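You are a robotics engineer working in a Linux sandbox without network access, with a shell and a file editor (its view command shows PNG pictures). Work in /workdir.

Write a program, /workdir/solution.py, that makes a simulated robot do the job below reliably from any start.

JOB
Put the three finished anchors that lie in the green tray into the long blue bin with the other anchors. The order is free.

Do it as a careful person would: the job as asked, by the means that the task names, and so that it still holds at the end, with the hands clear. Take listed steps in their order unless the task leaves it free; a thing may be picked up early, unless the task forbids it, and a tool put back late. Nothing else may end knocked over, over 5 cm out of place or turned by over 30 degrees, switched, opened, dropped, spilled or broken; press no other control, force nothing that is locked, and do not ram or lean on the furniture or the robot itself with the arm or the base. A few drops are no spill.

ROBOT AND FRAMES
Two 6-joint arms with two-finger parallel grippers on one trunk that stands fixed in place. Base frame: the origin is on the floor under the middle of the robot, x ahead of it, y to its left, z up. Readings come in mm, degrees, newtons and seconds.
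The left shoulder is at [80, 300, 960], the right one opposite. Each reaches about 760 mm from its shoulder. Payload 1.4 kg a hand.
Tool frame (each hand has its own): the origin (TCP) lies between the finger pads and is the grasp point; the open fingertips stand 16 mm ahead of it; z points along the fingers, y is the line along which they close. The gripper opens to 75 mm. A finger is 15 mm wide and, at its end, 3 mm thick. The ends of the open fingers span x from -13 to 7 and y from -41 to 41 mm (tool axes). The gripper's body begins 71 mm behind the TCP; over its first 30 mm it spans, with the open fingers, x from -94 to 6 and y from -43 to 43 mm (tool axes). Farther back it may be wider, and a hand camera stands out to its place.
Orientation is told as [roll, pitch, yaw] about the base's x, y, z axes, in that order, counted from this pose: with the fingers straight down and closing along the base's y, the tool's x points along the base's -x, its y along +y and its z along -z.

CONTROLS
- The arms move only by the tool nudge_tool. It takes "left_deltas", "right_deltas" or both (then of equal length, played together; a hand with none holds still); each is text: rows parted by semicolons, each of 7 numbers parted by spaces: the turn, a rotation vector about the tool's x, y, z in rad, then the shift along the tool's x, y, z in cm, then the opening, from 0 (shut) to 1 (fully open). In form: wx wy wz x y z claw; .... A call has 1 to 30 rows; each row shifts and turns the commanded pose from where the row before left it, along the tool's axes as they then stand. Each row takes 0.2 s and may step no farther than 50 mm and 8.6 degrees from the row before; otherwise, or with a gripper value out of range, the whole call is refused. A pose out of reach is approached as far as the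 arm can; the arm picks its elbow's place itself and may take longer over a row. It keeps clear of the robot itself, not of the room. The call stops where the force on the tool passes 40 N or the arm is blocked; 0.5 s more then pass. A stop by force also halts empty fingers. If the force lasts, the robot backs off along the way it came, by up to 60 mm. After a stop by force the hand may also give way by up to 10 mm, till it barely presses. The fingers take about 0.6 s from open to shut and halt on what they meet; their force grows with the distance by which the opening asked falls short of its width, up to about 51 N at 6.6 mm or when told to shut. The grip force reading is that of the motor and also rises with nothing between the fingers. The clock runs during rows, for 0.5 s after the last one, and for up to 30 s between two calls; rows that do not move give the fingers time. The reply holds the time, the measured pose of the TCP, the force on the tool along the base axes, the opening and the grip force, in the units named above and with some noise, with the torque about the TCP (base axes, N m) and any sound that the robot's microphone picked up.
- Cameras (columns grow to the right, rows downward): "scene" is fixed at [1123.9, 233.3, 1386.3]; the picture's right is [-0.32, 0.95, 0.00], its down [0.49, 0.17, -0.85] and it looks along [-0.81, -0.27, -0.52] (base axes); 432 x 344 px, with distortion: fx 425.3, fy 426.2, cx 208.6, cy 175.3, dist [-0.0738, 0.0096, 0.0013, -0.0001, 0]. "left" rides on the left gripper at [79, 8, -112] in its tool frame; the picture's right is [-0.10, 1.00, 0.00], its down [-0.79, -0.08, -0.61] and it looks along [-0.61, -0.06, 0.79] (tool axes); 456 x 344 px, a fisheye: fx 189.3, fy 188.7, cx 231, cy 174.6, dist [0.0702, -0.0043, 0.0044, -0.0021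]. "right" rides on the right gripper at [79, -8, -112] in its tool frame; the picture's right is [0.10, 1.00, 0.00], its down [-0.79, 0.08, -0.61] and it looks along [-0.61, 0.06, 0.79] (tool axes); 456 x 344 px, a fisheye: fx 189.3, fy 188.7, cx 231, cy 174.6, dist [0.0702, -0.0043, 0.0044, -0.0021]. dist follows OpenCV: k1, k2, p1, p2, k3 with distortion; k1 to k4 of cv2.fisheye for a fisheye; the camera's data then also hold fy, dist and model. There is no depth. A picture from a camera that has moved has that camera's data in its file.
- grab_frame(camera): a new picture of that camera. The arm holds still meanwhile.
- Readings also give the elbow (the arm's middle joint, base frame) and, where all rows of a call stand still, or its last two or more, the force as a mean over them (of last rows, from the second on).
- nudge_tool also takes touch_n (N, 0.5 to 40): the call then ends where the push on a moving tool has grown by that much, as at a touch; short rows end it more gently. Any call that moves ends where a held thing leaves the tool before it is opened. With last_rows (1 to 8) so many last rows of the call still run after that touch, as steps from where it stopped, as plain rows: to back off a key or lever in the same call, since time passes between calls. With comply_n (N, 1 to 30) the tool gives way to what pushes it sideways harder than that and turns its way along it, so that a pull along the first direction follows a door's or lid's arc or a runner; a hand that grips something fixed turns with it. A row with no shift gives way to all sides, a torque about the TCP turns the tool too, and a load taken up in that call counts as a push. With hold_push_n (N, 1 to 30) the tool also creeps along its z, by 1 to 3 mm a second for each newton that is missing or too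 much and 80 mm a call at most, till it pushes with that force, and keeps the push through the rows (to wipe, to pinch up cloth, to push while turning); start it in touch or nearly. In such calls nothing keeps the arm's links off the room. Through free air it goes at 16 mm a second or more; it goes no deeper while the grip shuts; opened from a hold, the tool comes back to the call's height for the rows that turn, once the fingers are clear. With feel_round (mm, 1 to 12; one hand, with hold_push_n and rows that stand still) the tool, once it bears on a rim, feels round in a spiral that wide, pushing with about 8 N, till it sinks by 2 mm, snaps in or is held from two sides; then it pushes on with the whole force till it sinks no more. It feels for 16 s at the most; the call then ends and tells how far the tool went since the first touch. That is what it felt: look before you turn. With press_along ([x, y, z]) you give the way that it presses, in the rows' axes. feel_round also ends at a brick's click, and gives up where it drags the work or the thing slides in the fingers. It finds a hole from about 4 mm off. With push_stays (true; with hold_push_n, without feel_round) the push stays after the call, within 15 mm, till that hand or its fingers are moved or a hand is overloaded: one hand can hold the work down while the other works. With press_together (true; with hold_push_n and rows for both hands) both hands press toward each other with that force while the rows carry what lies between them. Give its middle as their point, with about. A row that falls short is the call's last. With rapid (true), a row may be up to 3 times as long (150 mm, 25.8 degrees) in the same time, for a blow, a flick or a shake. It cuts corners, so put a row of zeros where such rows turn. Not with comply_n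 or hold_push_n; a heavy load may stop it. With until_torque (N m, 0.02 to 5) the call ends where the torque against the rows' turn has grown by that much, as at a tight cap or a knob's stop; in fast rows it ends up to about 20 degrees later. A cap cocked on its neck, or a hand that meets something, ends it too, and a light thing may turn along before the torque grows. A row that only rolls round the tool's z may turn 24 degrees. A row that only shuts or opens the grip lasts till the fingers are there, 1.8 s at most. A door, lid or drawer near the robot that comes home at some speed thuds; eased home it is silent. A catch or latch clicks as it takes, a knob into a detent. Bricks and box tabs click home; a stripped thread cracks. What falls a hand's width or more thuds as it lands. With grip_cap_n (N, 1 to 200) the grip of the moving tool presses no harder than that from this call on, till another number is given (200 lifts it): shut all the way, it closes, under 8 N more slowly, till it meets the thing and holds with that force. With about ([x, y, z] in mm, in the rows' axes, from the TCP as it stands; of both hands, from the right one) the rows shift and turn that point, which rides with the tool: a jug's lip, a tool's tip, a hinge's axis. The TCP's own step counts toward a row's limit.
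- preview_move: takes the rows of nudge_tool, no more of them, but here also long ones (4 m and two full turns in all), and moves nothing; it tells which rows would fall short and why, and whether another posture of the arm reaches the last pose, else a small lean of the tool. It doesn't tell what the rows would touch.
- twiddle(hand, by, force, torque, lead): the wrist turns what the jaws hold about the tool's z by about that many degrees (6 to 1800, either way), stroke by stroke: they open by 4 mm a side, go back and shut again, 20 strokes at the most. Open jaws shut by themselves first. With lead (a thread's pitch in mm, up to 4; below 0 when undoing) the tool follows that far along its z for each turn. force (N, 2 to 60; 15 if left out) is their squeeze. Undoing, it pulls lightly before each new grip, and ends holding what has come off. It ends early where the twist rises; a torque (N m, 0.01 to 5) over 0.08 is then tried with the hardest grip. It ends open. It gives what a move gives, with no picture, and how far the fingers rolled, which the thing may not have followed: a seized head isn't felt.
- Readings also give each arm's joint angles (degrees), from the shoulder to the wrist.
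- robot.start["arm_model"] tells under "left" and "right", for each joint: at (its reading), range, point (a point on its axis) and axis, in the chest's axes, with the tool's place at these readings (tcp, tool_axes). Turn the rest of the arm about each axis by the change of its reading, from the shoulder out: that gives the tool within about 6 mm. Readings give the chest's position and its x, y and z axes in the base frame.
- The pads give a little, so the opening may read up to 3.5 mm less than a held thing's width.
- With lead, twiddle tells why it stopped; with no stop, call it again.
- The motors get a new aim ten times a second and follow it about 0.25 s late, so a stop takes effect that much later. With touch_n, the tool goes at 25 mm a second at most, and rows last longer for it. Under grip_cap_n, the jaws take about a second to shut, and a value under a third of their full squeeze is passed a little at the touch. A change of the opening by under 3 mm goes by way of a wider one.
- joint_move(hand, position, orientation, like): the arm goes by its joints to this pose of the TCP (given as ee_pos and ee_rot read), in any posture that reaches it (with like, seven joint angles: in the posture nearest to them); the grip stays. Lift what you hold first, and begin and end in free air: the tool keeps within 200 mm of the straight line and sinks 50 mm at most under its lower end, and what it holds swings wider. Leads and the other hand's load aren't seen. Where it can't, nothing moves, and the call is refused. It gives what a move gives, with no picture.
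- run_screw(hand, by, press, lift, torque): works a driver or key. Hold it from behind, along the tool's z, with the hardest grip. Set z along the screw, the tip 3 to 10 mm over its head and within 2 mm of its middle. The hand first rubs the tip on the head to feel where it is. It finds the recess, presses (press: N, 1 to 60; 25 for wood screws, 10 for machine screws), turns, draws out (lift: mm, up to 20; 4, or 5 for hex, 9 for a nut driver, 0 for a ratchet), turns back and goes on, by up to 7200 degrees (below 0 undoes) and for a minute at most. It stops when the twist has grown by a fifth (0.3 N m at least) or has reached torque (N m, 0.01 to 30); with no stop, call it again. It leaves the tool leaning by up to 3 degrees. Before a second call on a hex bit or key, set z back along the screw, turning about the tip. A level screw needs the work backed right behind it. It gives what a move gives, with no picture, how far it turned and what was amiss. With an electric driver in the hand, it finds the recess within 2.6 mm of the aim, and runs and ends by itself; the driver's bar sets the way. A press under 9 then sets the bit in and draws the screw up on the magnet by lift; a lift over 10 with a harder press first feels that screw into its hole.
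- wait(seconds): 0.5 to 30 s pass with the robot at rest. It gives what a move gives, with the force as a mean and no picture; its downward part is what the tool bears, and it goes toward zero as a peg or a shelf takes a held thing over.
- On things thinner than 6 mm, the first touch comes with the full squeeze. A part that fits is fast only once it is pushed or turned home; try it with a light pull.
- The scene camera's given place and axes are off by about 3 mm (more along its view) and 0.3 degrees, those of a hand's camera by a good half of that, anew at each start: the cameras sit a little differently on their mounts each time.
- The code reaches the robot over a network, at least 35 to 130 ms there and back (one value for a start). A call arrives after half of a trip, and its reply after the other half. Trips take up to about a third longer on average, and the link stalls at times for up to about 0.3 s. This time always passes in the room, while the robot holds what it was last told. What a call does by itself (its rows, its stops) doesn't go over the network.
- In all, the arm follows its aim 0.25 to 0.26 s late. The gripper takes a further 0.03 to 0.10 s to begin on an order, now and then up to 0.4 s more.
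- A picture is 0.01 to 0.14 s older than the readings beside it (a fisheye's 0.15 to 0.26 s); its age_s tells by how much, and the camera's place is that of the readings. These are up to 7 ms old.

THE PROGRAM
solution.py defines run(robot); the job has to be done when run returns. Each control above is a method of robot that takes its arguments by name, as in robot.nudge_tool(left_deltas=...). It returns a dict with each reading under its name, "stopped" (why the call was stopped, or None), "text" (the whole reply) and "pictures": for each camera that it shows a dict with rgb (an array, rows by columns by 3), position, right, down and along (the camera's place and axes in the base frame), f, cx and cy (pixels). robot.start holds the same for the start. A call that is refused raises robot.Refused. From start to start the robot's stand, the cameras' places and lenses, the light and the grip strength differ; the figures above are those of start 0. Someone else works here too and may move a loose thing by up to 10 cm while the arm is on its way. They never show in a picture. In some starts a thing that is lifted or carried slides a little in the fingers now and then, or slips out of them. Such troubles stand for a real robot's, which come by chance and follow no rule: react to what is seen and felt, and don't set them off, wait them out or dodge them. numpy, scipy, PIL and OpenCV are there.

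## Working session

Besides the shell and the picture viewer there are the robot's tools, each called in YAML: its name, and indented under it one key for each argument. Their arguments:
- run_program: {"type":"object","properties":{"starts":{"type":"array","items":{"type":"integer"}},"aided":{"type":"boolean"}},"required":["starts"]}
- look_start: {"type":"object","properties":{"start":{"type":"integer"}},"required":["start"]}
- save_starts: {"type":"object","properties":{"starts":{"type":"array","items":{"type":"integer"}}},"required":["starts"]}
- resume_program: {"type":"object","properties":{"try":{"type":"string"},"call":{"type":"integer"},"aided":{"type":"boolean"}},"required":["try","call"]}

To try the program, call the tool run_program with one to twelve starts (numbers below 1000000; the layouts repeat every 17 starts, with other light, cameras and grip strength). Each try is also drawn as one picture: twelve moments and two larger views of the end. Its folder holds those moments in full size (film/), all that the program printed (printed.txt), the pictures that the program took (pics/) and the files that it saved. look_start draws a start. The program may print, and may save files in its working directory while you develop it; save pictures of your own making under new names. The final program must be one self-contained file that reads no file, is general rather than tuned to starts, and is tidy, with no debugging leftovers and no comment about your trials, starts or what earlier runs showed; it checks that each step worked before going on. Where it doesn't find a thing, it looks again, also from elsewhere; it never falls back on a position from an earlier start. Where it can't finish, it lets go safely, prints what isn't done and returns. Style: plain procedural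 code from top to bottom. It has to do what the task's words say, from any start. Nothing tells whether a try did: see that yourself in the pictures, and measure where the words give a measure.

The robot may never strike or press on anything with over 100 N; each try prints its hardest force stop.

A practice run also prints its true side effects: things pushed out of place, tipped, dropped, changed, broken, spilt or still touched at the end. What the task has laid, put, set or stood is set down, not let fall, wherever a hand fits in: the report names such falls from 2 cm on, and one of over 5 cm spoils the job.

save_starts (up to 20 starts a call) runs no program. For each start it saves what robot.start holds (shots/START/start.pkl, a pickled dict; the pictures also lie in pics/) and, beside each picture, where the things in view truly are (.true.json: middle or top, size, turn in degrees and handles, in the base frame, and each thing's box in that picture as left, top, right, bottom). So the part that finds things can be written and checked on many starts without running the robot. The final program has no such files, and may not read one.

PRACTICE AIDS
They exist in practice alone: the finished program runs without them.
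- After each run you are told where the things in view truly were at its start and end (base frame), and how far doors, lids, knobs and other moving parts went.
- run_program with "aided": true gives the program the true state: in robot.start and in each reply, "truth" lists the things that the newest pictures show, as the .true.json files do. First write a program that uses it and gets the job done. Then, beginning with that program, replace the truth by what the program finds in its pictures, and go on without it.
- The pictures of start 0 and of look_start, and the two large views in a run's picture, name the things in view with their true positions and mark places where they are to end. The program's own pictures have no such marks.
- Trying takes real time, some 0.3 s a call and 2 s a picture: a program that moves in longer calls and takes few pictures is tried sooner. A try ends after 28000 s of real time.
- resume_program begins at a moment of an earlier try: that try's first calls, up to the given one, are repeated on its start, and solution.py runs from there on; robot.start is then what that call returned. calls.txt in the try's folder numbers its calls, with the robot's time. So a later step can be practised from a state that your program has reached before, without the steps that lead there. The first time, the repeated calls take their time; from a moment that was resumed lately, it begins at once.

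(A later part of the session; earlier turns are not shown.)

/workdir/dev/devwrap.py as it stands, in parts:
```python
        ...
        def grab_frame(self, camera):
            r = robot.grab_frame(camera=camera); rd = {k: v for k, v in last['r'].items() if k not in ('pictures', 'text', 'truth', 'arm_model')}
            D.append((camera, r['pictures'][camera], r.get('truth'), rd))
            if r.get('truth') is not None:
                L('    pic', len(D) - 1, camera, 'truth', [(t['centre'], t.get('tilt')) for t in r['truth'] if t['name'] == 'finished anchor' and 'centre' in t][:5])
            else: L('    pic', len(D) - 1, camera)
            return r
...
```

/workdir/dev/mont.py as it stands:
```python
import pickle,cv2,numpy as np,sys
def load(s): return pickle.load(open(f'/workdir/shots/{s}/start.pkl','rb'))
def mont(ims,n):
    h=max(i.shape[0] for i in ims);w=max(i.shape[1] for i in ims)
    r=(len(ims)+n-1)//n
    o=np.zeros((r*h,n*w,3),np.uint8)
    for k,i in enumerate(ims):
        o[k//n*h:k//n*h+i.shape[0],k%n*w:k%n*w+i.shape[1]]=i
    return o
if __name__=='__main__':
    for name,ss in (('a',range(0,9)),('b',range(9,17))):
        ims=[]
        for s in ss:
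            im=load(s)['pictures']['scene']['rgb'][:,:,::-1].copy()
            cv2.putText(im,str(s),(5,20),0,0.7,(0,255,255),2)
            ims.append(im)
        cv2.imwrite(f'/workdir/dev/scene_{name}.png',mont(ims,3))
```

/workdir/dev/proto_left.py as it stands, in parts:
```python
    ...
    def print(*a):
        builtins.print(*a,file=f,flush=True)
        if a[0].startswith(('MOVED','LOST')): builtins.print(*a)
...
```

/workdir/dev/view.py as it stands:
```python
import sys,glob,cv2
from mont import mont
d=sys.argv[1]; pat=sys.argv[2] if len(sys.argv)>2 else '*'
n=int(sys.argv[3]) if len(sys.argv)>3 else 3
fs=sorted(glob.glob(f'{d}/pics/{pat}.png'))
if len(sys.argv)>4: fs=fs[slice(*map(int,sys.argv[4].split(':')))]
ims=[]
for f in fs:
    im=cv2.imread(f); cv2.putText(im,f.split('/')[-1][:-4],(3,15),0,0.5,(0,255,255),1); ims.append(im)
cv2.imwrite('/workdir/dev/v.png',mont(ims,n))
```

View /workdir/dev/v.png

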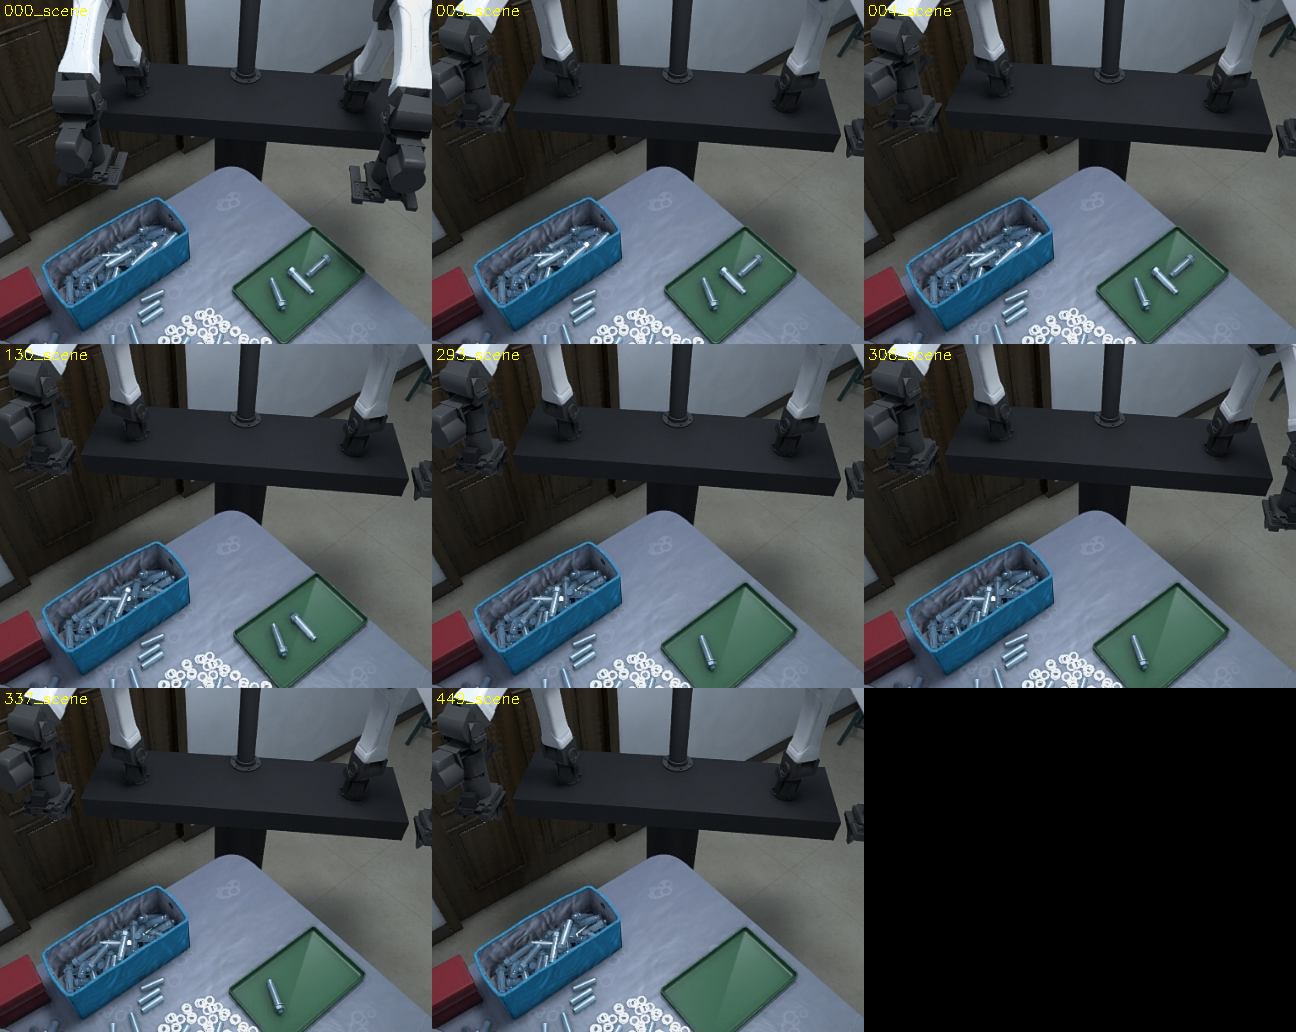

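```bash
cd /workdir; grep -n "find_tray" runs/012_start22/log.txt | cut -c1-150; sed -n 19,80p runs/012_start22/log.txt | cut -c1-170; echo; sed -n 174,294p runs/012_start22/log.txt | cut -c1-170
```

```text
4:  > find_tray pic -> box[550.5 156.3 755.7] yaw -45 lean 0.0
9:  > find_tray pic 748.6 -> box[552.9 155.5 759.8] yaw -45 lean 0.0
164:  > find_tray pic 748.6 -> box[558.7 159.5 759.8] yaw -47 lean 0.0
374:  > find_tray pic 748.6 -> box[587.  151.5 759.8] yaw -46 lean 0.0
403:  > find_tray pic 748.6 -> box[587.  151.4 759.8] yaw -46 lean 0.0
453:  > find_tray pic 748.6 -> box[587.1 151.4 759.8] yaw -46 lean 0.0
607:  > find_tray pic 748.6 -> box[587.7 151.4 759.8] yaw -46 lean 0.0
== pick  left <[513.5 196.8 759.6] y-43 l83 s0.98>
  > grasp_posture  left <[513.5 196.8 759.6] y-43 l83 s0.98> -> [[-42.9 10 0] 0.0]
      . l 14.4 [514.4, 197.5, 917.5] [0.5, -10.6, -42.6] F [1.1, 0.1, 0.5] w 44.1 T 0.21 q 46.7 52.3 aim [514. 197. 910.]  
      . l 15.5 [514.2, 197.7, 853.2] [0.6, -10.8, -42.6] F [3.3, -0.8, 2.0] w 44.1 T 1.17 q 47.3 65.9 aim [514. 197. 849.]  
    pic 2 left
  > find_bars pic -> [<[503.2 196.9 759.8] y-43 l78 s0.95> <[541.9 160.5 759.8] y52 l78 s0.89>]
  > grasp_posture  left <[503.2 196.9 759.8] y-43 l78 s0.95> -> [[-43.0 10 0] 0.0]
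      . l 16.9 [502.2, 197.9, 820.7] [0.0, -10.0, -43.2] F [-3.1, 2.0, 1.4] w 44.1 T 0.14 q 47.3 73.4 aim [503. 197. 819.]  
      . l 17.6 [501.3, 196.4, 800.0] [0.0, -10.0, -43.3] F [4.0, -1.1, 1.8] w 44.1 T 1.35 q 48.9 75.6 aim [503. 197. 799.]  
    pic 3 left
  > find_bars pic -> [<[505.9 198.3 759.6] y-42 l74 s0.95>]
  > offset_from_hand  left <[505.9 198.3 759.6] y-42 l74 s0.95> -> [2.1 4.5]
      . l 18.6 [502.3, 196.1, 792.2] [0.0, -10.0, -43.3] F [0.3, 0.3, 1.9] w 44.1 T 0.82 q 49.8 75.8 aim [503. 197. 791.]  
== feel_down  left 723.6
      . l 19.4 [502.5, 196.1, 789.4] [0.0, -10.0, -43.3] F [-0.9, 0.9, 1.3] w 44.1 T 0.34 q 50.1 75.9 aim [503. 197. 788.]  
      . l 20.1 [502.9, 195.6, 786.5] [0.1, -10.1, -43.4] F [-1.1, 1.1, 1.7] w 44.1 T 0.46 q 50.3 76.1 aim [503. 197. 785.]  
      . l 20.9 [503.0, 195.9, 783.6] [0.0, -10.0, -43.4] F [-0.6, 0.9, 1.3] w 44.1 T 0.36 q 50.6 76.3 aim [503. 197. 782.]  
      . l 21.7 [502.7, 196.2, 778.9] [-0.1, -9.9, -43.3] F [-0.2, 0.0, 0.3] w 44.1 T 0.06 q 51.2 76.3 aim [503. 197. 779.]  
      . l 22.4 [503.0, 195.2, 776.8] [-0.1, -9.9, -43.4] F [-1.3, 0.1, 1.1] w 44.1 T 0.19 q 51.5 76.3 aim [503. 197. 776.]  
      . l 23.2 [503.0, 195.3, 773.7] [-0.1, -10.0, -43.4] F [-1.2, 1.0, 0.7] w 44.1 T 0.00 q 51.8 76.5 aim [503. 197. 773.]  
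      . l 24.0 [503.2, 195.3, 771.6] [0.0, -10.0, -43.4] F [0.5, 0.0, 2.0] w 44.1 T 0.93 q 52.0 76.7 aim [503. 197. 770.]  
      . l 24.7 [503.6, 195.2, 768.8] [0.0, -10.0, -43.4] F [-1.3, 1.3, 2.9] w 44.1 T 0.93 q 52.3 76.8 aim [503. 197. 767.]  
      . l 25.5 [503.7, 195.1, 768.9] [0.0, -10.1, -43.4] F [1.4, -0.9, 2.4] w 44.1 T 1.27 q 52.3 76.8 aim [503. 197. 764.]  
      . l 26.2 [503.6, 195.3, 768.6] [0.0, -10.0, -43.4] F [-0.3, 0.2, 4.1] w 44.1 T 1.65 q 52.4 76.8 aim [503. 197. 761.]  
      . l 27.0 [503.6, 195.2, 768.6] [0.0, -10.0, -43.4] F [-1.5, 0.7, 5.3] w 44.1 T 1.94 q 52.4 76.8 aim [503. 197. 758.]  
      . l 27.8 [503.6, 194.9, 769.0] [0.0, -10.1, -43.4] F [2.1, 0.3, 1.4] w 44.1 T 0.99 q 52.3 76.8 aim [503. 197. 771.]  
  > feel_down  left 723.6 -> True
    pic 4 left
  > find_bars pic -> [<[510.2 198.2 763. ] y-40 l83 s0.95>]
  > offset_from_hand  left <[510.2 198.2 763. ] y-40 l83 s0.95> -> [3.  6.8]
      . l 29.0 [502.2, 194.5, 768.5] [-0.4, -10.1, -43.3] F [-1.1, 0.5, 0.2] w 13.0 T -0.08 q 52.3 77.0 aim [503. 197. 771.]  
      . l 29.9 [496.2, 195.7, 800.0] [-1.3, -8.5, -43.2] F [3.8, -0.8, -3.6] w 13.0 T -0.87 q 49.6 74.2 aim [503. 197. 816.]  
      . l 30.7 [494.7, 195.9, 808.7] [-1.5, -8.3, -43.2] F [-0.5, 0.5, -3.4] w 13.0 T -1.49 q 48.9 73.5 aim [503. 197. 826.]  
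      . l 31.5 [496.1, 195.8, 813.9] [-1.4, -8.4, -43.2] F [-4.4, 1.4, -2.6] w 13.0 T -1.74 q 48.6 72.7 aim [503. 197. 831.]  
  > pick  left <[513.5 196.8 759.6] y-43 l83 s0.98> -> True
== lay_on_table  left <[410.1  -0.7 748.6] y0 l0 s0.00>
      . l 33.9 [410.5, -1.1, 832.6] [-2.0, -9.7, 0.1] F [-3.8, 3.8, 1.1] w 13.0 T -0.23 q 47.4 70.5 aim [410.  -1. 831.]  
      . l 34.8 [410.4, -1.4, 791.7] [-2.1, -9.7, 0.1] F [0.5, -0.7, 0.6] w 13.0 T 0.31 q 50.5 74.5 aim [410.  -1. 788.]  
== feel_down  left 727.0
      . l 35.8 [411.3, -1.3, 790.1] [-1.9, -9.8, 0.2] F [-4.8, 3.8, 1.2] w 13.0 T -0.46 q 50.8 74.5 aim [410.  -1. 785.]  
      . l 36.6 [410.3, -1.7, 786.4] [-1.8, -9.7, 0.1] F [-0.6, 0.7, 0.8] w 13.0 T 0.12 q 51.2 74.5 aim [410.  -1. 782.]  
      . l 37.3 [411.1, -2.0, 784.0] [-1.9, -9.8, 0.1] F [0.0, -0.8, 0.8] w 13.0 T 0.37 q 51.5 74.6 aim [410.  -1. 779.]  
      . l 38.1 [410.2, -1.3, 779.7] [-1.8, -9.6, 0.1] F [-4.2, 2.4, 0.9] w 13.0 T -0.51 q 51.9 74.9 aim [410.  -1. 776.]  
      . l 38.9 [411.1, -2.3, 778.6] [-1.9, -9.8, 0.1] F [-0.2, 0.4, 0.4] w 13.0 T 0.04 q 52.0 75.0 aim [410.  -1. 773.]  
      . l 39.6 [410.1, -1.5, 774.4] [-1.7, -9.6, 0.1] F [-2.7, 2.2, 1.5] w 13.0 T -0.01 q 52.5 75.1 aim [410.  -1. 770.]  
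      . l 40.4 [411.2, -2.3, 773.5] [-1.9, -9.8, 0.1] F [-0.4, 0.5, -0.1] w 13.0 T -0.23 q 52.5 75.3 aim [410.  -1. 767.]  
      . l 41.2 [411.7, -1.4, 768.7] [-1.9, -9.7, 0.2] F [0.0, -0.1, 2.5] w 13.0 T 1.02 q 53.1 75.5 aim [410.  -1. 764.]  
      . l 41.9 [411.4, -2.8, 767.0] [-1.9, -9.8, 0.1] F [-1.3, 1.4, 2.2] w 13.0 T 0.58 q 53.3 75.4 aim [410.  -1. 761.]  
      . l 42.7 [411.5, -2.8, 767.0] [-1.9, -9.8, 0.1] F [0.1, 0.2, 3.1] w 13.0 T 1.24 q 53.3 75.5 aim [410.  -1. 758.]  
      . l 43.5 [411.7, -2.7, 766.9] [-1.9, -9.8, 0.2] F [-1.5, 1.8, 3.9] w 13.0 T 1.18 q 53.3 75.4 aim [410.  -1. 755.]  
      . l 44.2 [411.9, -2.7, 767.5] [-1.9, -9.8, 0.2] F [-1.1, 1.3, -0.3] w 13.0 T -0.40 q 53.2 75.4 aim [410.  -1. 766.]  
  > feel_down  left 727.0 -> True
      . l 45.2 [412.1, -4.3, 767.4] [-2.3, -10.0, 0.2] F [-0.5, 0.3, -0.4] w 44.0 T -0.22 q 53.2 75.4 aim [410.  -1. 766.]  
      . l 46.5 [407.9, -0.4, 833.7] [-1.3, -8.8, 0.0] F [-0.6, 0.4, -3.3] w 44.0 T -1.46 q 48.0 69.2 aim [410.  -1. 842.]  
      . l 47.3 [408.4, -0.7, 838.4] [-1.3, -8.8, 0.0] F [2.9, -1.7, -1.8] w 44.0 T -0.35 q 47.8 68.5 aim [410.  -1. 847.]  
    pic 5 left
  > find_bars pic -> [<[407.9  -3.7 762.7] y-1 l74 s0.95>]
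  > lay_on_table  left <[410.1  -0.7 748.6] y0 l0 s0.00> -> <[407.9  -3.7 762.7] y-1 l74 s0.95>
      . l 48.9 [409.0, -0.2, 899.8] [-1.2, -8.7, 0.0] F [0.3, 1.0, -2.1] w 44.0 T -0.88 q 46.1 57.4 aim [410.  -1. 910.]  
      . l 49.6 [408.8, -0.6, 905.9] [-1.3, -8.8, 0.0] F [-2.9, 3.3, -2.6] w 44.0 T -1.35 q 46.0 56.2 aim [410.  -1. 916.]  
      . l 53.6 [307.3, 407.7, 938.4] [0.0, -6.1, 0.2] F [-1.7, -0.9, -1.2] w 44.0 T -0.29 q 3.8 109.3 aim [310. 410. 940.]  
== pick  right <[407.9  -3.7 762.7] y-1 l74 s0.95>

== pick  left <[593.7 109.3 759.6] y19 l79 s0.95>
  > grasp_posture  left <[593.7 109.3 759.6] y19 l79 s0.95> -> [[19.1 30 0] 20.0]
      . l 122.3 [590.5, 109.8, 908.4] [-0.2, -29.1, 18.7] F [4.3, -1.5, 1.1] w 44.0 T 0.75 q 65.9 20.5 aim [594. 109. 910.]  
      . l 123.4 [598.6, 106.0, 865.8] [-2.1, -31.0, 19.7] F [-7.3, 3.1, 1.4] w 44.0 T 0.08 q 59.9 42.6 aim [594. 109. 852.]  
    pic 11 left
  > find_bars pic -> [<[572.4 107.9 768.3] y21 l64 s0.89>]
  > grasp_posture  left <[572.4 107.9 768.3] y21 l64 s0.89> -> [[20.9 20 0] 10.0]
      . l 125.2 [564.2, 106.6, 813.7] [3.0, -17.9, 19.6] F [-4.7, 2.7, -0.1] w 44.0 T -0.84 q 73.0 26.2 aim [572. 108. 822.]  
      . l 126.0 [567.6, 108.5, 800.9] [3.1, -17.8, 19.9] F [-4.9, 3.0, 0.5] w 44.0 T -0.68 q 76.0 23.0 aim [572. 108. 802.]  
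    pic 12 left
  > find_bars pic -> [<[549.5 113.9 765. ] y23 l55 s0.79>]
  > offset_from_hand  left <[549.5 113.9 765. ] y23 l55 s0.79> -> [14.6 12. ]
      . l 127.1 [553.4, 113.6, 798.3] [2.0, -18.9, 20.3] F [4.0, -2.2, -0.6] w 44.0 T 0.41 q 63.5 48.5 aim [550. 114. 802.]  
    pic 13 left
  > find_bars pic -> [<[546.7 133.2 765.2] y13 l57 s0.58> <[611.2 113.3 765.2] y13 l69 s0.51>]
  > offset_from_hand  left <[546.7 133.2 765.2] y13 l57 s0.58> -> [ 2.  20.7]
      . l 128.3 [550.3, 130.1, 803.0] [1.3, -19.7, 20.7] F [-0.3, -0.2, -0.6] w 44.0 T -0.25 q 58.6 57.0 aim [547. 133. 802.]  
    pic 14 left
  > find_bars pic -> [<[592.5 149.1 765.4] y21 l90 s0.55>]
  > offset_from_hand  left <[592.5 149.1 765.4] y21 l90 s0.55> -> [46.2  2.3]
      . l 129.6 [591.2, 149.7, 805.2] [1.9, -18.9, 20.6] F [-0.8, 0.3, 1.2] w 44.0 T 0.51 q 77.1 19.9 aim [593. 149. 802.]  
    pic 15 left
  > find_bars pic -> [<[568.9 121.1 765.2] y22 l65 s0.83>]
  > offset_from_hand  left <[568.9 121.1 765.2] y22 l65 s0.83> -> [31.2 18.3]
      . l 130.7 [584.0, 152.7, 775.7] [3.7, -16.8, 20.0] F [9.8, -3.4, -2.2] w 44.0 T 0.69 q 79.6 21.4 aim [593. 149. 794.]  
== feel_down  left 727.0
      . l 131.5 [595.7, 148.6, 792.9] [1.3, -19.6, 20.8] F [8.1, -2.8, -0.9] w 44.0 T 0.85 q 76.8 23.4 aim [593. 149. 791.]  
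      . l 132.2 [598.2, 148.0, 795.1] [0.9, -20.1, 20.9] F [3.3, -1.7, 0.5] w 44.0 T 0.95 q 76.5 23.7 aim [593. 149. 788.]  
      . l 133.0 [593.4, 149.4, 788.8] [1.6, -19.2, 20.7] F [-12.0, 3.1, 0.9] w 44.0 T -1.59 q 75.7 26.4 aim [593. 149. 785.]  
      . l 133.8 [593.4, 149.8, 788.2] [1.6, -19.3, 20.7] F [-4.9, 1.3, 0.8] w 44.0 T -0.43 q 75.3 27.5 aim [593. 149. 782.]  
      . l 134.7 [595.8, 149.1, 785.6] [1.3, -19.6, 20.8] F [8.5, -2.9, -1.2] w 44.0 T 0.86 q 75.9 26.9 aim [593. 149. 779.]  
      . l 135.5 [594.6, 149.6, 781.8] [1.6, -19.3, 20.7] F [-1.8, 0.0, 0.4] w 44.0 T -0.11 q 76.1 27.3 aim [593. 149. 776.]  
      . l 136.3 [592.7, 150.4, 777.8] [1.6, -19.2, 20.7] F [-12.5, 4.1, 1.0] w 44.0 T -1.77 q 74.9 30.6 aim [593. 149. 773.]  
      . l 137.0 [593.0, 150.1, 777.5] [1.5, -19.3, 20.7] F [-11.6, 2.7, 0.4] w 44.0 T -1.91 q 74.8 30.9 aim [593. 149. 770.]  
      . l 137.9 [594.6, 149.7, 774.3] [1.5, -19.4, 20.8] F [6.6, -2.5, 1.1] w 44.0 T 1.82 q 75.9 29.4 aim [593. 149. 767.]  
      . l 138.7 [593.9, 149.7, 771.8] [1.6, -19.2, 20.7] F [-1.9, 0.7, 2.0] w 44.0 T 0.65 q 76.2 29.3 aim [593. 149. 764.]  
      . l 139.4 [594.9, 149.5, 770.1] [1.4, -19.5, 20.8] F [-2.4, 0.8, 1.3] w 44.0 T 0.21 q 76.0 30.2 aim [593. 149. 761.]  
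      . l 140.2 [594.5, 149.9, 767.3] [1.5, -19.4, 20.7] F [-2.7, 0.1, 1.9] w 44.0 T 0.51 q 76.2 30.5 aim [593. 149. 758.]  
      . l 140.9 [594.0, 149.7, 767.3] [1.5, -19.4, 20.7] F [-5.1, 0.4, 2.4] w 43.8 T 0.29 q 75.8 31.3 aim [593. 149. 755.]  
      . l 141.7 [593.7, 149.5, 766.9] [1.6, -19.3, 20.7] F [-8.6, 1.8, 3.3] w 43.8 T 0.11 q 76.0 30.8 aim [593. 149. 752.]  
      . l 142.5 [593.9, 149.6, 767.0] [1.5, -19.3, 20.7] F [-2.0, 0.8, 3.9] w 43.8 T 1.66 q 76.0 30.8 aim [593. 149. 749.]  
      . l 143.4 [595.3, 149.7, 767.9] [1.5, -19.3, 20.7] F [7.2, -2.3, 0.5] w 43.7 T 1.70 q 76.9 28.9 aim [593. 149. 764.]  
  > feel_down  left 727.0 -> True
    pic 16 left
  > find_bars pic -> [<[562.7 164.2 764.2] y52 l67 s0.66> <[588.9 107.2 764.2] y11 l40 s0.60>]
  > offset_from_hand  left <[562.7 164.2 764.2] y52 l67 s0.66> -> [ 8.6 34.7]
      . l 144.6 [595.1, 149.6, 767.7] [1.5, -19.3, 20.7] F [2.8, -1.5, 0.3] w 43.7 T 0.70 q 76.8 29.2 aim [593. 149. 764.]  
      . l 145.5 [586.8, 152.6, 785.0] [3.2, -17.3, 20.1] F [2.9, -1.8, -1.9] w 43.7 T -0.48 q 80.1 18.3 aim [593. 149. 799.]  
      . l 146.5 [598.7, 148.9, 817.1] [0.5, -20.5, 21.0] F [0.4, -0.6, 1.6] w 43.7 T 1.03 q 77.6 16.3 aim [593. 149. 807.]  
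      . l 147.4 [562.3, 164.8, 787.7] [1.2, -19.6, 20.9] F [4.5, -0.9, -1.2] w 43.7 T 0.18 q 59.4 59.0 aim [563. 164. 791.]  
      . l 148.2 [565.5, 163.5, 806.4] [-0.1, -21.3, 21.2] F [-13.0, 3.6, 8.1] w 43.5 T 2.08 q 56.6 60.3 aim [563. 164. 783.]  
== feel_down  left 725.9
      . l 149.0 [568.3, 162.7, 821.0] [-0.7, -22.0, 21.1] F [-10.8, 2.3, 11.3] w 43.7 T 4.08 q 55.4 59.4 aim [563. 164. 780.]  
      . l 149.7 [547.8, 168.7, 800.8] [2.7, -17.8, 19.6] F [-13.1, 3.3, 8.9] w 43.7 T 2.15 q 56.7 60.8 aim [563. 164. 777.]  
      . l 150.5 [546.0, 169.3, 782.2] [3.2, -17.1, 19.4] F [-11.6, 3.3, 3.3] w 43.7 T -0.67 q 58.7 61.5 aim [563. 164. 774.]  
      . l 151.3 [554.5, 166.7, 770.2] [2.2, -18.2, 20.0] F [-5.8, 2.2, 0.4] w 43.8 T -1.03 q 60.5 60.9 aim [563. 164. 771.]  
      . l 152.0 [555.9, 166.0, 769.6] [2.0, -18.5, 20.1] F [-4.2, 0.3, 1.4] w 43.8 T -0.19 q 60.6 60.9 aim [563. 164. 768.]  
      . l 152.8 [557.0, 165.6, 768.1] [1.8, -18.8, 20.2] F [-2.5, 1.5, 1.5] w 43.8 T 0.14 q 60.7 61.0 aim [563. 164. 765.]  
      . l 153.6 [556.8, 165.3, 767.1] [1.8, -18.7, 20.1] F [2.9, -0.4, 2.9] w 43.8 T 1.91 q 60.9 61.0 aim [563. 164. 762.]  
      . l 154.3 [556.8, 165.7, 766.6] [1.9, -18.7, 20.2] F [-10.2, 3.6, 3.1] w 43.8 T -0.50 q 61.0 60.9 aim [563. 164. 759.]  
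      . l 155.1 [556.9, 165.6, 766.6] [1.9, -18.7, 20.2] F [-5.7, 3.0, 4.3] w 43.7 T 1.06 q 61.0 60.9 aim [563. 164. 756.]  
      . l 155.8 [557.1, 165.7, 766.2] [1.8, -18.7, 20.2] F [-5.3, 1.9, 6.9] w 43.7 T 2.37 q 61.0 61.0 aim [563. 164. 747.]  
  > feel_down  left 725.9 -> True
    pic 17 left
  > find_bars pic -> [<[583.8 190.3 762.4] y29 l58 s0.92>]
  > offset_from_hand  left <[583.8 190.3 762.4] y29 l58 s0.92> -> [35.2  8.8]
      . l 156.9 [557.2, 165.6, 766.2] [1.8, -18.7, 20.2] F [-5.7, 1.0, 7.0] w 43.7 T 2.37 q 61.0 60.9 aim [563. 164. 747.]  
      . l 158.1 [553.0, 166.4, 783.5] [2.6, -17.7, 19.9] F [3.6, -1.0, -1.7] w 43.9 T -0.18 q 59.8 59.1 aim [563. 164. 797.]  
      . l 158.8 [554.7, 166.8, 793.3] [2.4, -17.9, 20.1] F [2.9, -2.2, -2.5] w 43.9 T -0.61 q 59.2 57.9 aim [563. 164. 805.]  
      . l 159.8 [585.7, 189.8, 797.4] [1.5, -19.5, 20.9] F [-10.1, 2.8, 1.6] w 43.9 T -0.80 q 64.4 47.1 aim [584. 190. 789.]  
      . l 160.6 [585.3, 190.0, 794.3] [1.4, -19.6, 20.9] F [-1.3, -0.8, 0.4] w 43.9 T -0.01 q 64.1 48.3 aim [584. 190. 781.]  
== feel_down  left 724.2
      . l 161.3 [584.5, 190.2, 790.4] [1.6, -19.4, 20.8] F [-2.2, -0.3, 1.0] w 43.9 T 0.11 q 64.6 48.3 aim [584. 190. 778.]  
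      . l 162.1 [584.6, 190.1, 786.2] [1.7, -19.3, 20.8] F [-2.1, 1.1, 1.4] w 43.9 T 0.30 q 65.1 48.4 aim [584. 190. 775.]  
      . l 162.8 [584.9, 189.9, 784.1] [1.6, -19.4, 20.8] F [-1.0, 0.0, 0.8] w 43.9 T 0.19 q 65.1 48.9 aim [584. 190. 772.]  
      . l 163.6 [585.2, 190.0, 781.1] [1.6, -19.4, 20.8] F [-6.0, 1.7, 1.0] w 43.9 T -0.66 q 65.4 48.9 aim [584. 190. 769.]  
      . l 164.4 [585.9, 189.7, 778.8] [1.5, -19.5, 20.8] F [-0.3, -1.3, 2.4] w 43.9 T 1.15 q 65.6 49.1 aim [584. 190. 766.]  
      . l 165.3 [584.9, 190.1, 774.5] [1.6, -19.4, 20.8] F [-9.5, 1.7, 1.6] w 43.9 T -0.93 q 65.8 49.7 aim [584. 190. 763.]  
      . l 166.1 [585.1, 190.0, 771.7] [1.6, -19.4, 20.8] F [-7.9, 1.4, 2.0] w 43.9 T -0.45 q 66.0 49.9 aim [584. 190. 760.]  
      . l 166.9 [585.9, 189.9, 769.3] [1.5, -19.5, 20.8] F [-0.5, -0.3, 1.6] w 43.9 T 0.64 q 66.3 49.9 aim [584. 190. 757.]  
      . l 167.6 [584.8, 190.1, 766.4] [1.7, -19.3, 20.8] F [-1.0, -0.2, 2.4] w 43.7 T 1.07 q 66.6 49.9 aim [584. 190. 754.]  
      . l 168.4 [584.7, 190.2, 766.2] [1.7, -19.3, 20.8] F [1.5, 0.1, 2.4] w 43.7 T 1.51 q 66.5 50.1 aim [584. 190. 751.]  
      . l 169.2 [584.6, 190.2, 766.1] [1.7, -19.3, 20.8] F [2.8, -1.1, 5.1] w 43.7 T 3.20 q 66.5 50.2 aim [584. 190. 748.]  
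      . l 169.9 [584.6, 189.8, 766.0] [1.7, -19.3, 20.7] F [-0.1, -1.1, 4.8] w 43.7 T 2.47 q 66.5 50.2 aim [584. 190. 745.]  
      . l 170.7 [584.9, 189.7, 766.4] [1.6, -19.3, 20.7] F [0.0, -0.2, 1.6] w 43.7 T 0.96 q 66.5 50.0 aim [584. 190. 759.]  
  > feel_down  left 724.2 -> True
    pic 18 left
  > find_bars pic -> [<[587.4 189.2 762.7] y28 l67 s0.90>]
  > offset_from_hand  left <[587.4 189.2 762.7] y28 l67 s0.90> -> [2.  1.7]
      . l 172.3 [585.1, 189.0, 766.5] [1.4, -19.4, 20.7] F [4.7, -1.5, 1.5] w 12.8 T 1.65 q 66.4 50.4 aim [584. 190. 759.]  
      . l 173.5 [578.9, 191.9, 800.3] [2.8, -17.5, 20.3] F [11.3, -3.1, -2.9] w 12.7 T 0.39 q 65.3 44.4 aim [584. 190. 814.]  
      . l 174.2 [578.2, 191.8, 811.2] [2.8, -17.4, 20.3] F [0.5, -0.3, -3.3] w 12.7 T -1.56 q 64.8 42.9 aim [584. 190. 823.]  
  > pick  left <[593.7 109.3 759.6] y19 l79 s0.95> -> True
== lay_on_table  left <[409.3  -0.7 748.6] y0 l0 s0.00>
      . l 177.0 [409.7, -0.5, 821.9] [2.4, -18.1, -1.0] F [6.1, -5.7, -2.2] w 12.7 T 0.19 q 44.3 78.7 aim [409.  -1. 823.]  
      . l 178.0 [411.0, -2.0, 797.4] [1.8, -18.8, -0.7] F [-2.3, 2.7, 1.5] w 12.7 T -0.01 q 46.0 81.7 aim [409.  -1. 785.]  
== feel_down  left 724.4
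      . l 178.8 [411.5, -2.1, 793.7] [1.8, -18.8, -0.7] F [-0.8, 0.8, 0.8] w 12.7 T 0.10 q 46.5 81.7 aim [409.  -1. 782.]  
      . l 179.5 [410.7, -2.0, 790.0] [1.9, -18.7, -0.8] F [-2.9, 3.4, 1.3] w 12.7 T -0.21 q 46.8 82.0 aim [409.  -1. 779.]  
      . l 180.3 [410.9, -2.2, 787.9] [1.9, -18.7, -0.8] F [-0.8, 1.1, 1.2] w 12.7 T 0.24 q 47.1 82.0 aim [409.  -1. 776.]  
      . l 181.1 [412.1, -2.2, 785.0] [1.8, -18.8, -0.7] F [0.7, 0.0, 1.5] w 12.7 T 0.64 q 47.5 82.1 aim [409.  -1. 773.]  
      . l 181.8 [411.8, -2.1, 781.3] [1.9, -18.7, -0.7] F [0.3, -0.3, 1.2] w 12.7 T 0.55 q 47.9 82.3 aim [409.  -1. 770.]  
      . l 182.6 [412.1, -2.7, 779.3] [1.7, -18.8, -0.7] F [-0.5, 0.1, 0.8] w 12.7 T 0.22 q 48.1 82.3 aim [409.  -1. 767.]  
      . l 183.3 [411.2, -2.7, 776.5] [1.8, -18.8, -0.7] F [-1.0, 1.6, 2.3] w 12.7 T 0.63 q 48.3 82.8 aim [409.  -1. 764.]  
      . l 184.1 [411.8, -2.5, 772.8] [1.8, -18.8, -0.7] F [1.2, -0.3, 1.7] w 12.7 T 0.86 q 48.8 82.8 aim [409.  -1. 761.]  
      . l 184.9 [411.7, -2.7, 769.9] [1.9, -18.7, -0.7] F [0.0, 0.1, 0.7] w 12.7 T 0.24 q 49.2 82.8 aim [409.  -1. 758.]  
      . l 185.7 [411.0, -2.5, 767.3] [1.8, -18.7, -0.7] F [-1.4, 1.2, 1.7] w 12.7 T 0.33 q 49.3 83.2 aim [409.  -1. 755.]  
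      . l 186.4 [412.0, -2.6, 765.4] [1.7, -18.9, -0.6] F [-0.1, 0.1, 1.3] w 12.7 T 0.48 q 49.5 83.2 aim [409.  -1. 752.]  
      . l 187.2 [412.3, -4.3, 764.9] [1.6, -19.1, -0.7] F [-3.4, 3.1, 3.3] w 12.7 T 0.56 q 49.6 83.3 aim [409.  -1. 749.]  
      . l 187.9 [413.8, -4.2, 764.6] [1.5, -19.4, -0.5] F [-1.1, 0.2, 3.6] w 12.7 T 1.40 q 49.6 83.3 aim [409.  -1. 746.]  
      . l 188.7 [414.6, -3.9, 764.2] [1.5, -19.4, -0.5] F [-3.3, 2.6, 5.9] w 12.7 T 1.90 q 49.7 83.3 aim [409.  -1. 743.]  
      . l 189.4 [413.9, -4.2, 764.9] [1.4, -19.5, -0.6] F [1.0, -2.0, -0.6] w 12.7 T 0.18 q 49.6 83.3 aim [409.  -1. 758.]  
  > feel_down  left 724.4 -> True
      . l 190.4 [412.4, -0.2, 765.6] [2.7, -19.0, -0.9] F [-1.4, 2.1, 1.3] w 43.9 T 0.23 q 49.6 83.0 aim [409.  -1. 758.]  
      . l 191.8 [410.7, 2.7, 838.2] [3.1, -18.4, -1.1] F [1.4, 0.4, -3.4] w 43.9 T -1.34 q 43.0 77.1 aim [409.  -1. 839.]  
    pic 19 left
  > find_bars pic -> [<[409.9  -4.8 762.5] y-0 l73 s0.95>]
  > lay_on_table  left <[409.3  -0.7 748.6] y0 l0 s0.00> -> <[409.9  -4.8 762.5] y-0 l73 s0.95>
      . l 193.3 [411.3, 2.5, 906.2] [3.3, -18.2, -1.1] F [-2.6, 2.9, -2.9] w 43.9 T -1.42 q 40.6 65.6 aim [409.  -1. 910.]  
      . l 197.2 [309.2, 409.4, 940.6] [-0.7, -5.8, 0.2] F [-1.3, -0.9, -1.2] w 43.9 T -0.32 q 4.8 107.9 aim [310. 410. 940.]  
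== pick  right <[409.9  -4.8 762.5] y-0 l73 s0.95>
```

```bash
cd /workdir/dev; python view.py ../runs/012_start22 '*left' 3 5:14
```

```text
(no output)
```

View /workdir/dev/v.png

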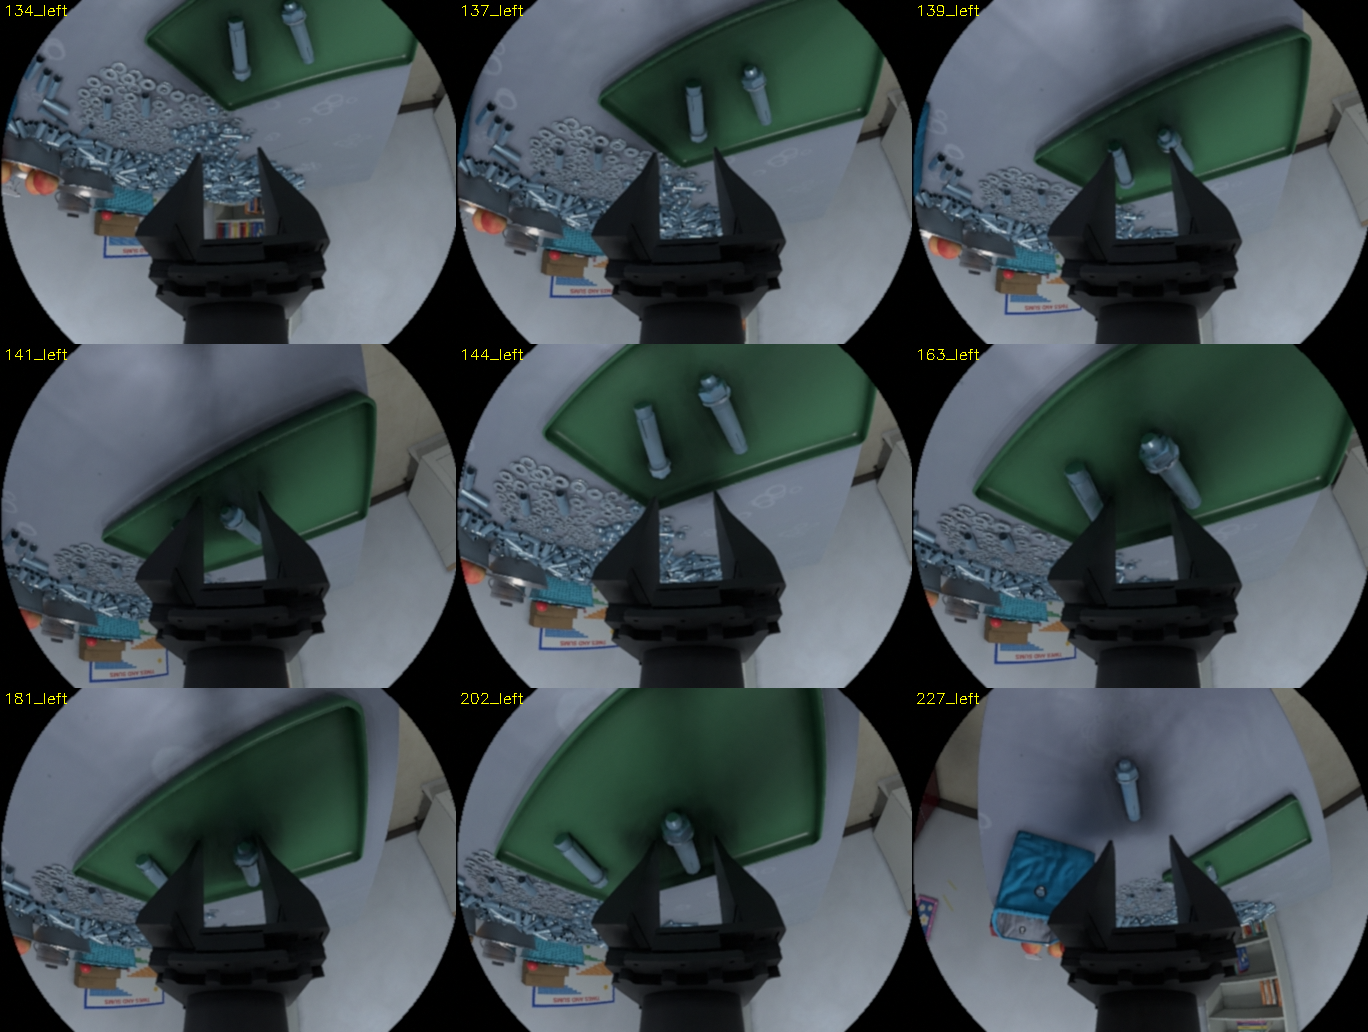

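```bash
cd /workdir; sed -n 130,172p runs/012_start22/calls.txt | cut -c1-260; ls runs/012_start22/film
```

```text
130 134.7 s nudge_tool
131 135.5 s nudge_tool
132 136.3 s nudge_tool
133 137.0 s nudge_tool
134 137.9 s nudge_tool
135 138.7 s nudge_tool
136 139.4 s nudge_tool
137 140.2 s nudge_tool
138 140.9 s nudge_tool
139 141.7 s nudge_tool
140 142.5 s nudge_tool
141 143.4 s nudge_tool
142 143.4 s grab_frame
143 144.6 s nudge_tool
144 145.5 s nudge_tool
145 146.5 s nudge_tool
146 147.4 s nudge_tool
147 148.2 s nudge_tool
148 149.0 s nudge_tool
149 149.7 s nudge_tool
150 150.5 s nudge_tool
151 151.3 s nudge_tool
152 152.0 s nudge_tool
153 152.8 s nudge_tool
154 153.6 s nudge_tool
155 154.3 s nudge_tool
156 155.1 s nudge_tool
157 155.8 s nudge_tool
158 155.9 s grab_frame
159 156.9 s nudge_tool
160 158.1 s nudge_tool
161 158.8 s nudge_tool
162 159.8 s nudge_tool
163 160.6 s nudge_tool
164 161.3 s nudge_tool
165 162.1 s nudge_tool
166 162.8 s nudge_tool
167 163.6 s nudge_tool
168 164.4 s nudge_tool
169 165.3 s nudge_tool
170 166.1 s nudge_tool
171 166.9 s nudge_tool
172 167.6 s nudge_tool
00_0s.png
01_20s.png
02_41s.png
03_75s.png
04_97s.png
05_122s.png
06_153s.png
07_189s.png
08_236s.png
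09_307s.png
10_369s.png
11_423s.png
```

```bash
cd /workdir; cat > solution.py <<'EOF'
import numpy as np, pickle
def run(robot):
    out=[]
    for i in range(45):
        r=robot.grab_frame(camera='left' if i%3 else 'scene')
        out.append(r)
        if i<1: print(list(r.keys()))
        T=[(t['name'][:5],t.get('centre') or t.get('top'),t.get('tilt')) for t in r.get('truth',[]) if ('tray' in t['name'] or (t['name']=='finished anchor' and 'centre' in t and t['centre'][1]>50))]
        if i%2==0: print(r.get('clock'),r.get('left_ee_pos'),r.get('left_ee_rot'),r.get('left_contact_force'),T if i%6==0 else '')
    pickle.dump(out,open('o.pkl','wb'))
EOF
```

```text
(no output)
```

resume_program:
  try: "012_start22"
  call: 146
  aided: true

```text
start 22: the program ran to its end; ended at 150 s after 45 calls; force stops 0; side effects: none; picture: runs/013_start22/film.png
truly, at the start (base frame, mm): finished anchor middle [513.0, 197.0, 763.0], turned -134.0 degrees; finished anchor middle [552.0, 156.0, 763.0], turned 45.0 degrees; finished anchor middle [590.0, 108.0, 763.0], turned 98.0 degrees; finished anchor middle [469.0, -186.0, 781.0], turned 136.0 degrees; finished anchor middle [515.0, -228.0, 791.0], turned 95.0 degrees; finished anchor middle [512.0, -230.0, 773.0], turned -120.0 degrees; finished anchor middle [487.0, -174.0, 791.0], turned 1.0 degrees; finished anchor middle [529.0, -201.0, 798.0], turned 166.0 degrees; finished anchor middle [553.0, -245.0, 793.0], turned 6.0 degrees; finished anchor middle [490.0, -184.0, 763.0], turned -131.0 degrees; finished anchor middle [563.0, -228.0, 806.0], turned -134.0 degrees; finished anchor middle [500.0, -157.0, 784.0], turned 60.0 degrees; finished anchor middle [563.0, -236.0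, 784.0], turned -164.0 degrees; finished anchor middle [549.0, -179.0, 806.0], turned 52.0 degrees; blue fabric bin middle [574.0, -226.0, 806.0], turned -135.0 degrees; finished anchor middle [589.0, -299.0, 798.0], turned -146.0 degrees
truly, at the end (base frame, mm): finished anchor middle [539.0, -196.0, 807.0], turned -96.0 degrees; finished anchor middle [547.0, 174.0, 763.0], turned 94.0 degrees; finished anchor middle [604.0, 111.0, 763.0], turned 98.0 degrees; green checking tray middle [566.0, 159.0, 758.0], turned -135.0 degrees; washer middle [694.0, 86.0, 755.0], turned -102.0 degrees; washer middle [695.0, 65.0, 751.0], turned -90.0 degrees; hex nut middle [713.0, 97.0, 756.0], turned -80.0 degrees; washer middle [689.0, 43.0, 753.0], turned -132.0 degrees; washer middle [677.0, 24.0, 753.0], turned -91.0 degrees; washer middle [695.0, 42.0, 751.0], turned -108.0 degrees; washer middle [666.0, 4.0, 755.0], turned -113.0 degrees; washer middle [713.0, 57.0, 755.0], turned -104.0 degrees; washer middle [667.0, 1.0, 753.0], turned -99.0 degrees; washer middle [716.0, 54.0, 751.0], turned -102.0 degrees; washer middle [671.0, 1.0, 751.0], turned -129.0 degrees; washer middle [653.0, -12.0, 751.0], turned -86.0 degrees
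['stopped', 'text', 'taken', 'truth', 'pictures']
None None None None [('finis', [539.0, 174.0, 763.0], 87), ('finis', [594.0, 111.0, 763.0], 87), ('green', [558.0, 160.0, 758.0], 0)]
None None None None 
None None None None 
None None None None [('finis', [539.0, 175.0, 763.0], 87), ('finis', [594.0, 111.0, 763.0], 87), ('green', [558.0, 160.0, 758.0], 0)]
None None None None 
None None None None 
None None None None [('finis', [539.0, 175.0, 763.0], 87), ('finis', [594.0, 111.0, 763.0], 87), ('green', [558.0, 160.0, 758.0], 0)]
None None None None 
None None None None 
None None None None [('finis', [539.0, 175.0, 763.0], 87), ('finis', [594.0, 111.0, 763.0], 86), ('green', [558.0, 160.0, 758.0], 0)]
None None None None 
None None None None 
None None None None [('finis', [539.0, 175.0, 763.0], 87), ('finis', [594.0, 111.0, 763.0], 87), ('green', [558.0, 160.0, 758.0], 0)]
None None None None 
None None None None 
None None None None [('finis', [539.0, 175.0, 763.0], 87), ('finis', [594.0, 111.0, 763.0], 87), ('green', [558.0, 160.0, 758.0], 0)]
None None None None 
None None None None 
None None None None [('finis', [545.0, 174.0, 763.0], 87), ('finis', [603.0, 111.0, 763.0], 87), ('green', [565.0, 159.0, 758.0], 0)]
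None None None None 
None None None None 
None None None None [('finis', [547.0, 174.0, 763.0], 87), ('finis', [604.0, 111.0, 763.0], 87), ('green', [566.0, 159.0, 758.0], 0)]
None None None None
```

```bash
cd /workdir/runs/013_start22; python - <<'EOF'
import pickle,numpy as np
np.set_printoptions(suppress=True,precision=1,linewidth=200)
o=pickle.load(open('o.pkl','rb'))
for i,r in enumerate(o):
    for c,p in r['pictures'].items():
        if c=='left': print(i,r['taken'] if not isinstance(r['taken'],dict) else r['taken'],np.array(p['position']),np.array(p['along'])*100,p.get('age_s'))
print(o[0]['text'])
EOF
tail -50 calls.txt | head -50 | tr '\n' ';'
```

```text
1  [456.  129.1 872.6] [ 81.3  25.4 -52.4] 0.253
2  [455.2 129.3 874.1] [ 81.2  25.4 -52.5] 0.233
4  [455.  129.3 875. ] [ 81.2  25.4 -52.5] 0.253
5  [455.4 129.4 875.6] [ 81.3  25.4 -52.4] 0.247
7  [455.6 129.  878.4] [ 81.4  25.4 -52.2] 0.233
8  [455.9 129.  879.9] [ 81.5  25.4 -52. ] 0.237
10  [456.1 128.9 883. ] [ 81.7  25.3 -51.8] 0.234
11  [456.3 128.9 884.3] [ 81.8  25.2 -51.6] 0.227
13  [456.6 128.8 886.8] [ 82.   25.2 -51.3] 0.248
14  [456.9 128.8 888.3] [ 82.2  25.1 -51.2] 0.251
16  [457.1 129.  891.1] [ 82.4  25.  -50.9] 0.238
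17  [457.4 128.6 892.2] [ 82.5  25.  -50.7] 0.231
19  [457.8 128.7 894.7] [ 82.7  24.9 -50.5] 0.252
20  [457.8 128.8 896.1] [ 82.8  24.8 -50.3] 0.245
22  [457.4 128.7 894.2] [ 82.5  24.9 -50.8] 0.232
23  [456.5 129.1 893. ] [ 82.1  25.  -51.3] 0.259
25  [453.5 130.2 890.7] [ 81.1  25.2 -52.7] 0.242
26  [452.1 130.5 890. ] [ 80.8  25.3 -53.3] 0.236
28  [449.9 131.2 888.3] [ 80.   25.5 -54.4] 0.256
29  [448.7 131.7 887.2] [ 79.5  25.6 -55. ] 0.26
31  [446.1 132.7 885.1] [ 78.6  25.7 -56.1] 0.257
32  [445.2 133.  884.4] [ 78.3  25.8 -56.6] 0.25
34  [444.9 133.  881.9] [ 78.   25.9 -56.9] 0.247
35  [444.9 133.1 880.3] [ 78.   25.9 -57. ] 0.24
37  [444.5 133.2 877.7] [ 77.8  25.9 -57.3] 0.237
38  [444.8 132.9 875.7] [ 77.8  25.9 -57.2] 0.241
40  [445.5 132.8 873.9] [ 78.1  25.9 -56.9] 0.238
41  [445.8 132.7 873.9] [ 78.2  25.8 -56.8] 0.254
43  [446.8 132.7 873.9] [ 78.4  25.8 -56.5] 0.241
44  [447.  132.6 873.9] [ 78.5  25.7 -56.4] 0.245
taken
142 143.4 s grab_frame;143 144.5 s nudge_tool;144 145.7 s nudge_tool;145 146.6 s nudge_tool;146 147.6 s nudge_tool;147 147.6 s grab_frame;148 147.7 s grab_frame;149 147.8 s grab_frame;150 147.8 s grab_frame;151 147.9 s grab_frame;152 148.0 s grab_frame;153 148.0 s grab_frame;154 148.1 s grab_frame;155 148.2 s grab_frame;156 148.2 s grab_frame;157 148.3 s grab_frame;158 148.3 s grab_frame;159 148.4 s grab_frame;160 148.5 s grab_frame;161 148.5 s grab_frame;162 148.6 s grab_frame;163 148.7 s grab_frame;164 148.7 s grab_frame;165 148.8 s grab_frame;166 148.8 s grab_frame;167 148.9 s grab_frame;168 148.9 s grab_frame;169 149.0 s grab_frame;170 149.1 s grab_frame;171 149.2 s grab_frame;172 149.2 s grab_frame;173 149.3 s grab_frame;174 149.3 s grab_frame;175 149.4 s grab_frame;176 149.5 s grab_frame;177 149.5 s grab_frame;178 149.6 s grab_frame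;179 149.7 s grab_frame;180 149.7 s grab_frame;181 149.8 s grab_frame;182 149.8 s grab_frame;183 149.9 s grab_frame;184 150.0 s grab_frame;185 150.1 s grab_frame;186 150.1 s grab_frame;187 150.2 s grab_frame;188 150.2 s grab_frame;189 150.3 s grab_frame;190 150.3 s grab_frame;191 150.4 s grab_frame;
```

```bash
cd /workdir/runs/013_start22; python - <<'EOF'
import pickle,numpy as np,cv2,sys
sys.path.insert(0,'/workdir/dev')
from mont import mont
o=pickle.load(open('o.pkl','rb'))
ims=[]
for i in (0,12,21,30,42):
    im=o[i]['pictures']['scene']['rgb'][...,::-1][130:344,200:432]; im=cv2.resize(im,(456,420),interpolation=cv2.INTER_CUBIC); im=np.ascontiguousarray((np.clip(im/255.,0,1)**0.7*255).astype(np.uint8)); cv2.putText(im,str(i),(3,15),0,0.6,(0,255,255),1); ims.append(im)
for i in (1,13,22,31):
    im=np.ascontiguousarray(o[i]['pictures']['left']['rgb'][...,::-1]); im=cv2.copyMakeBorder(im,0,76,0,0,0); cv2.putText(im,str(i),(3,15),0,0.6,(0,255,255),1); ims.append(im)
cv2.imwrite('/workdir/dev/v.png',mont(ims,3))
EOF
```

```text
(no output)
```

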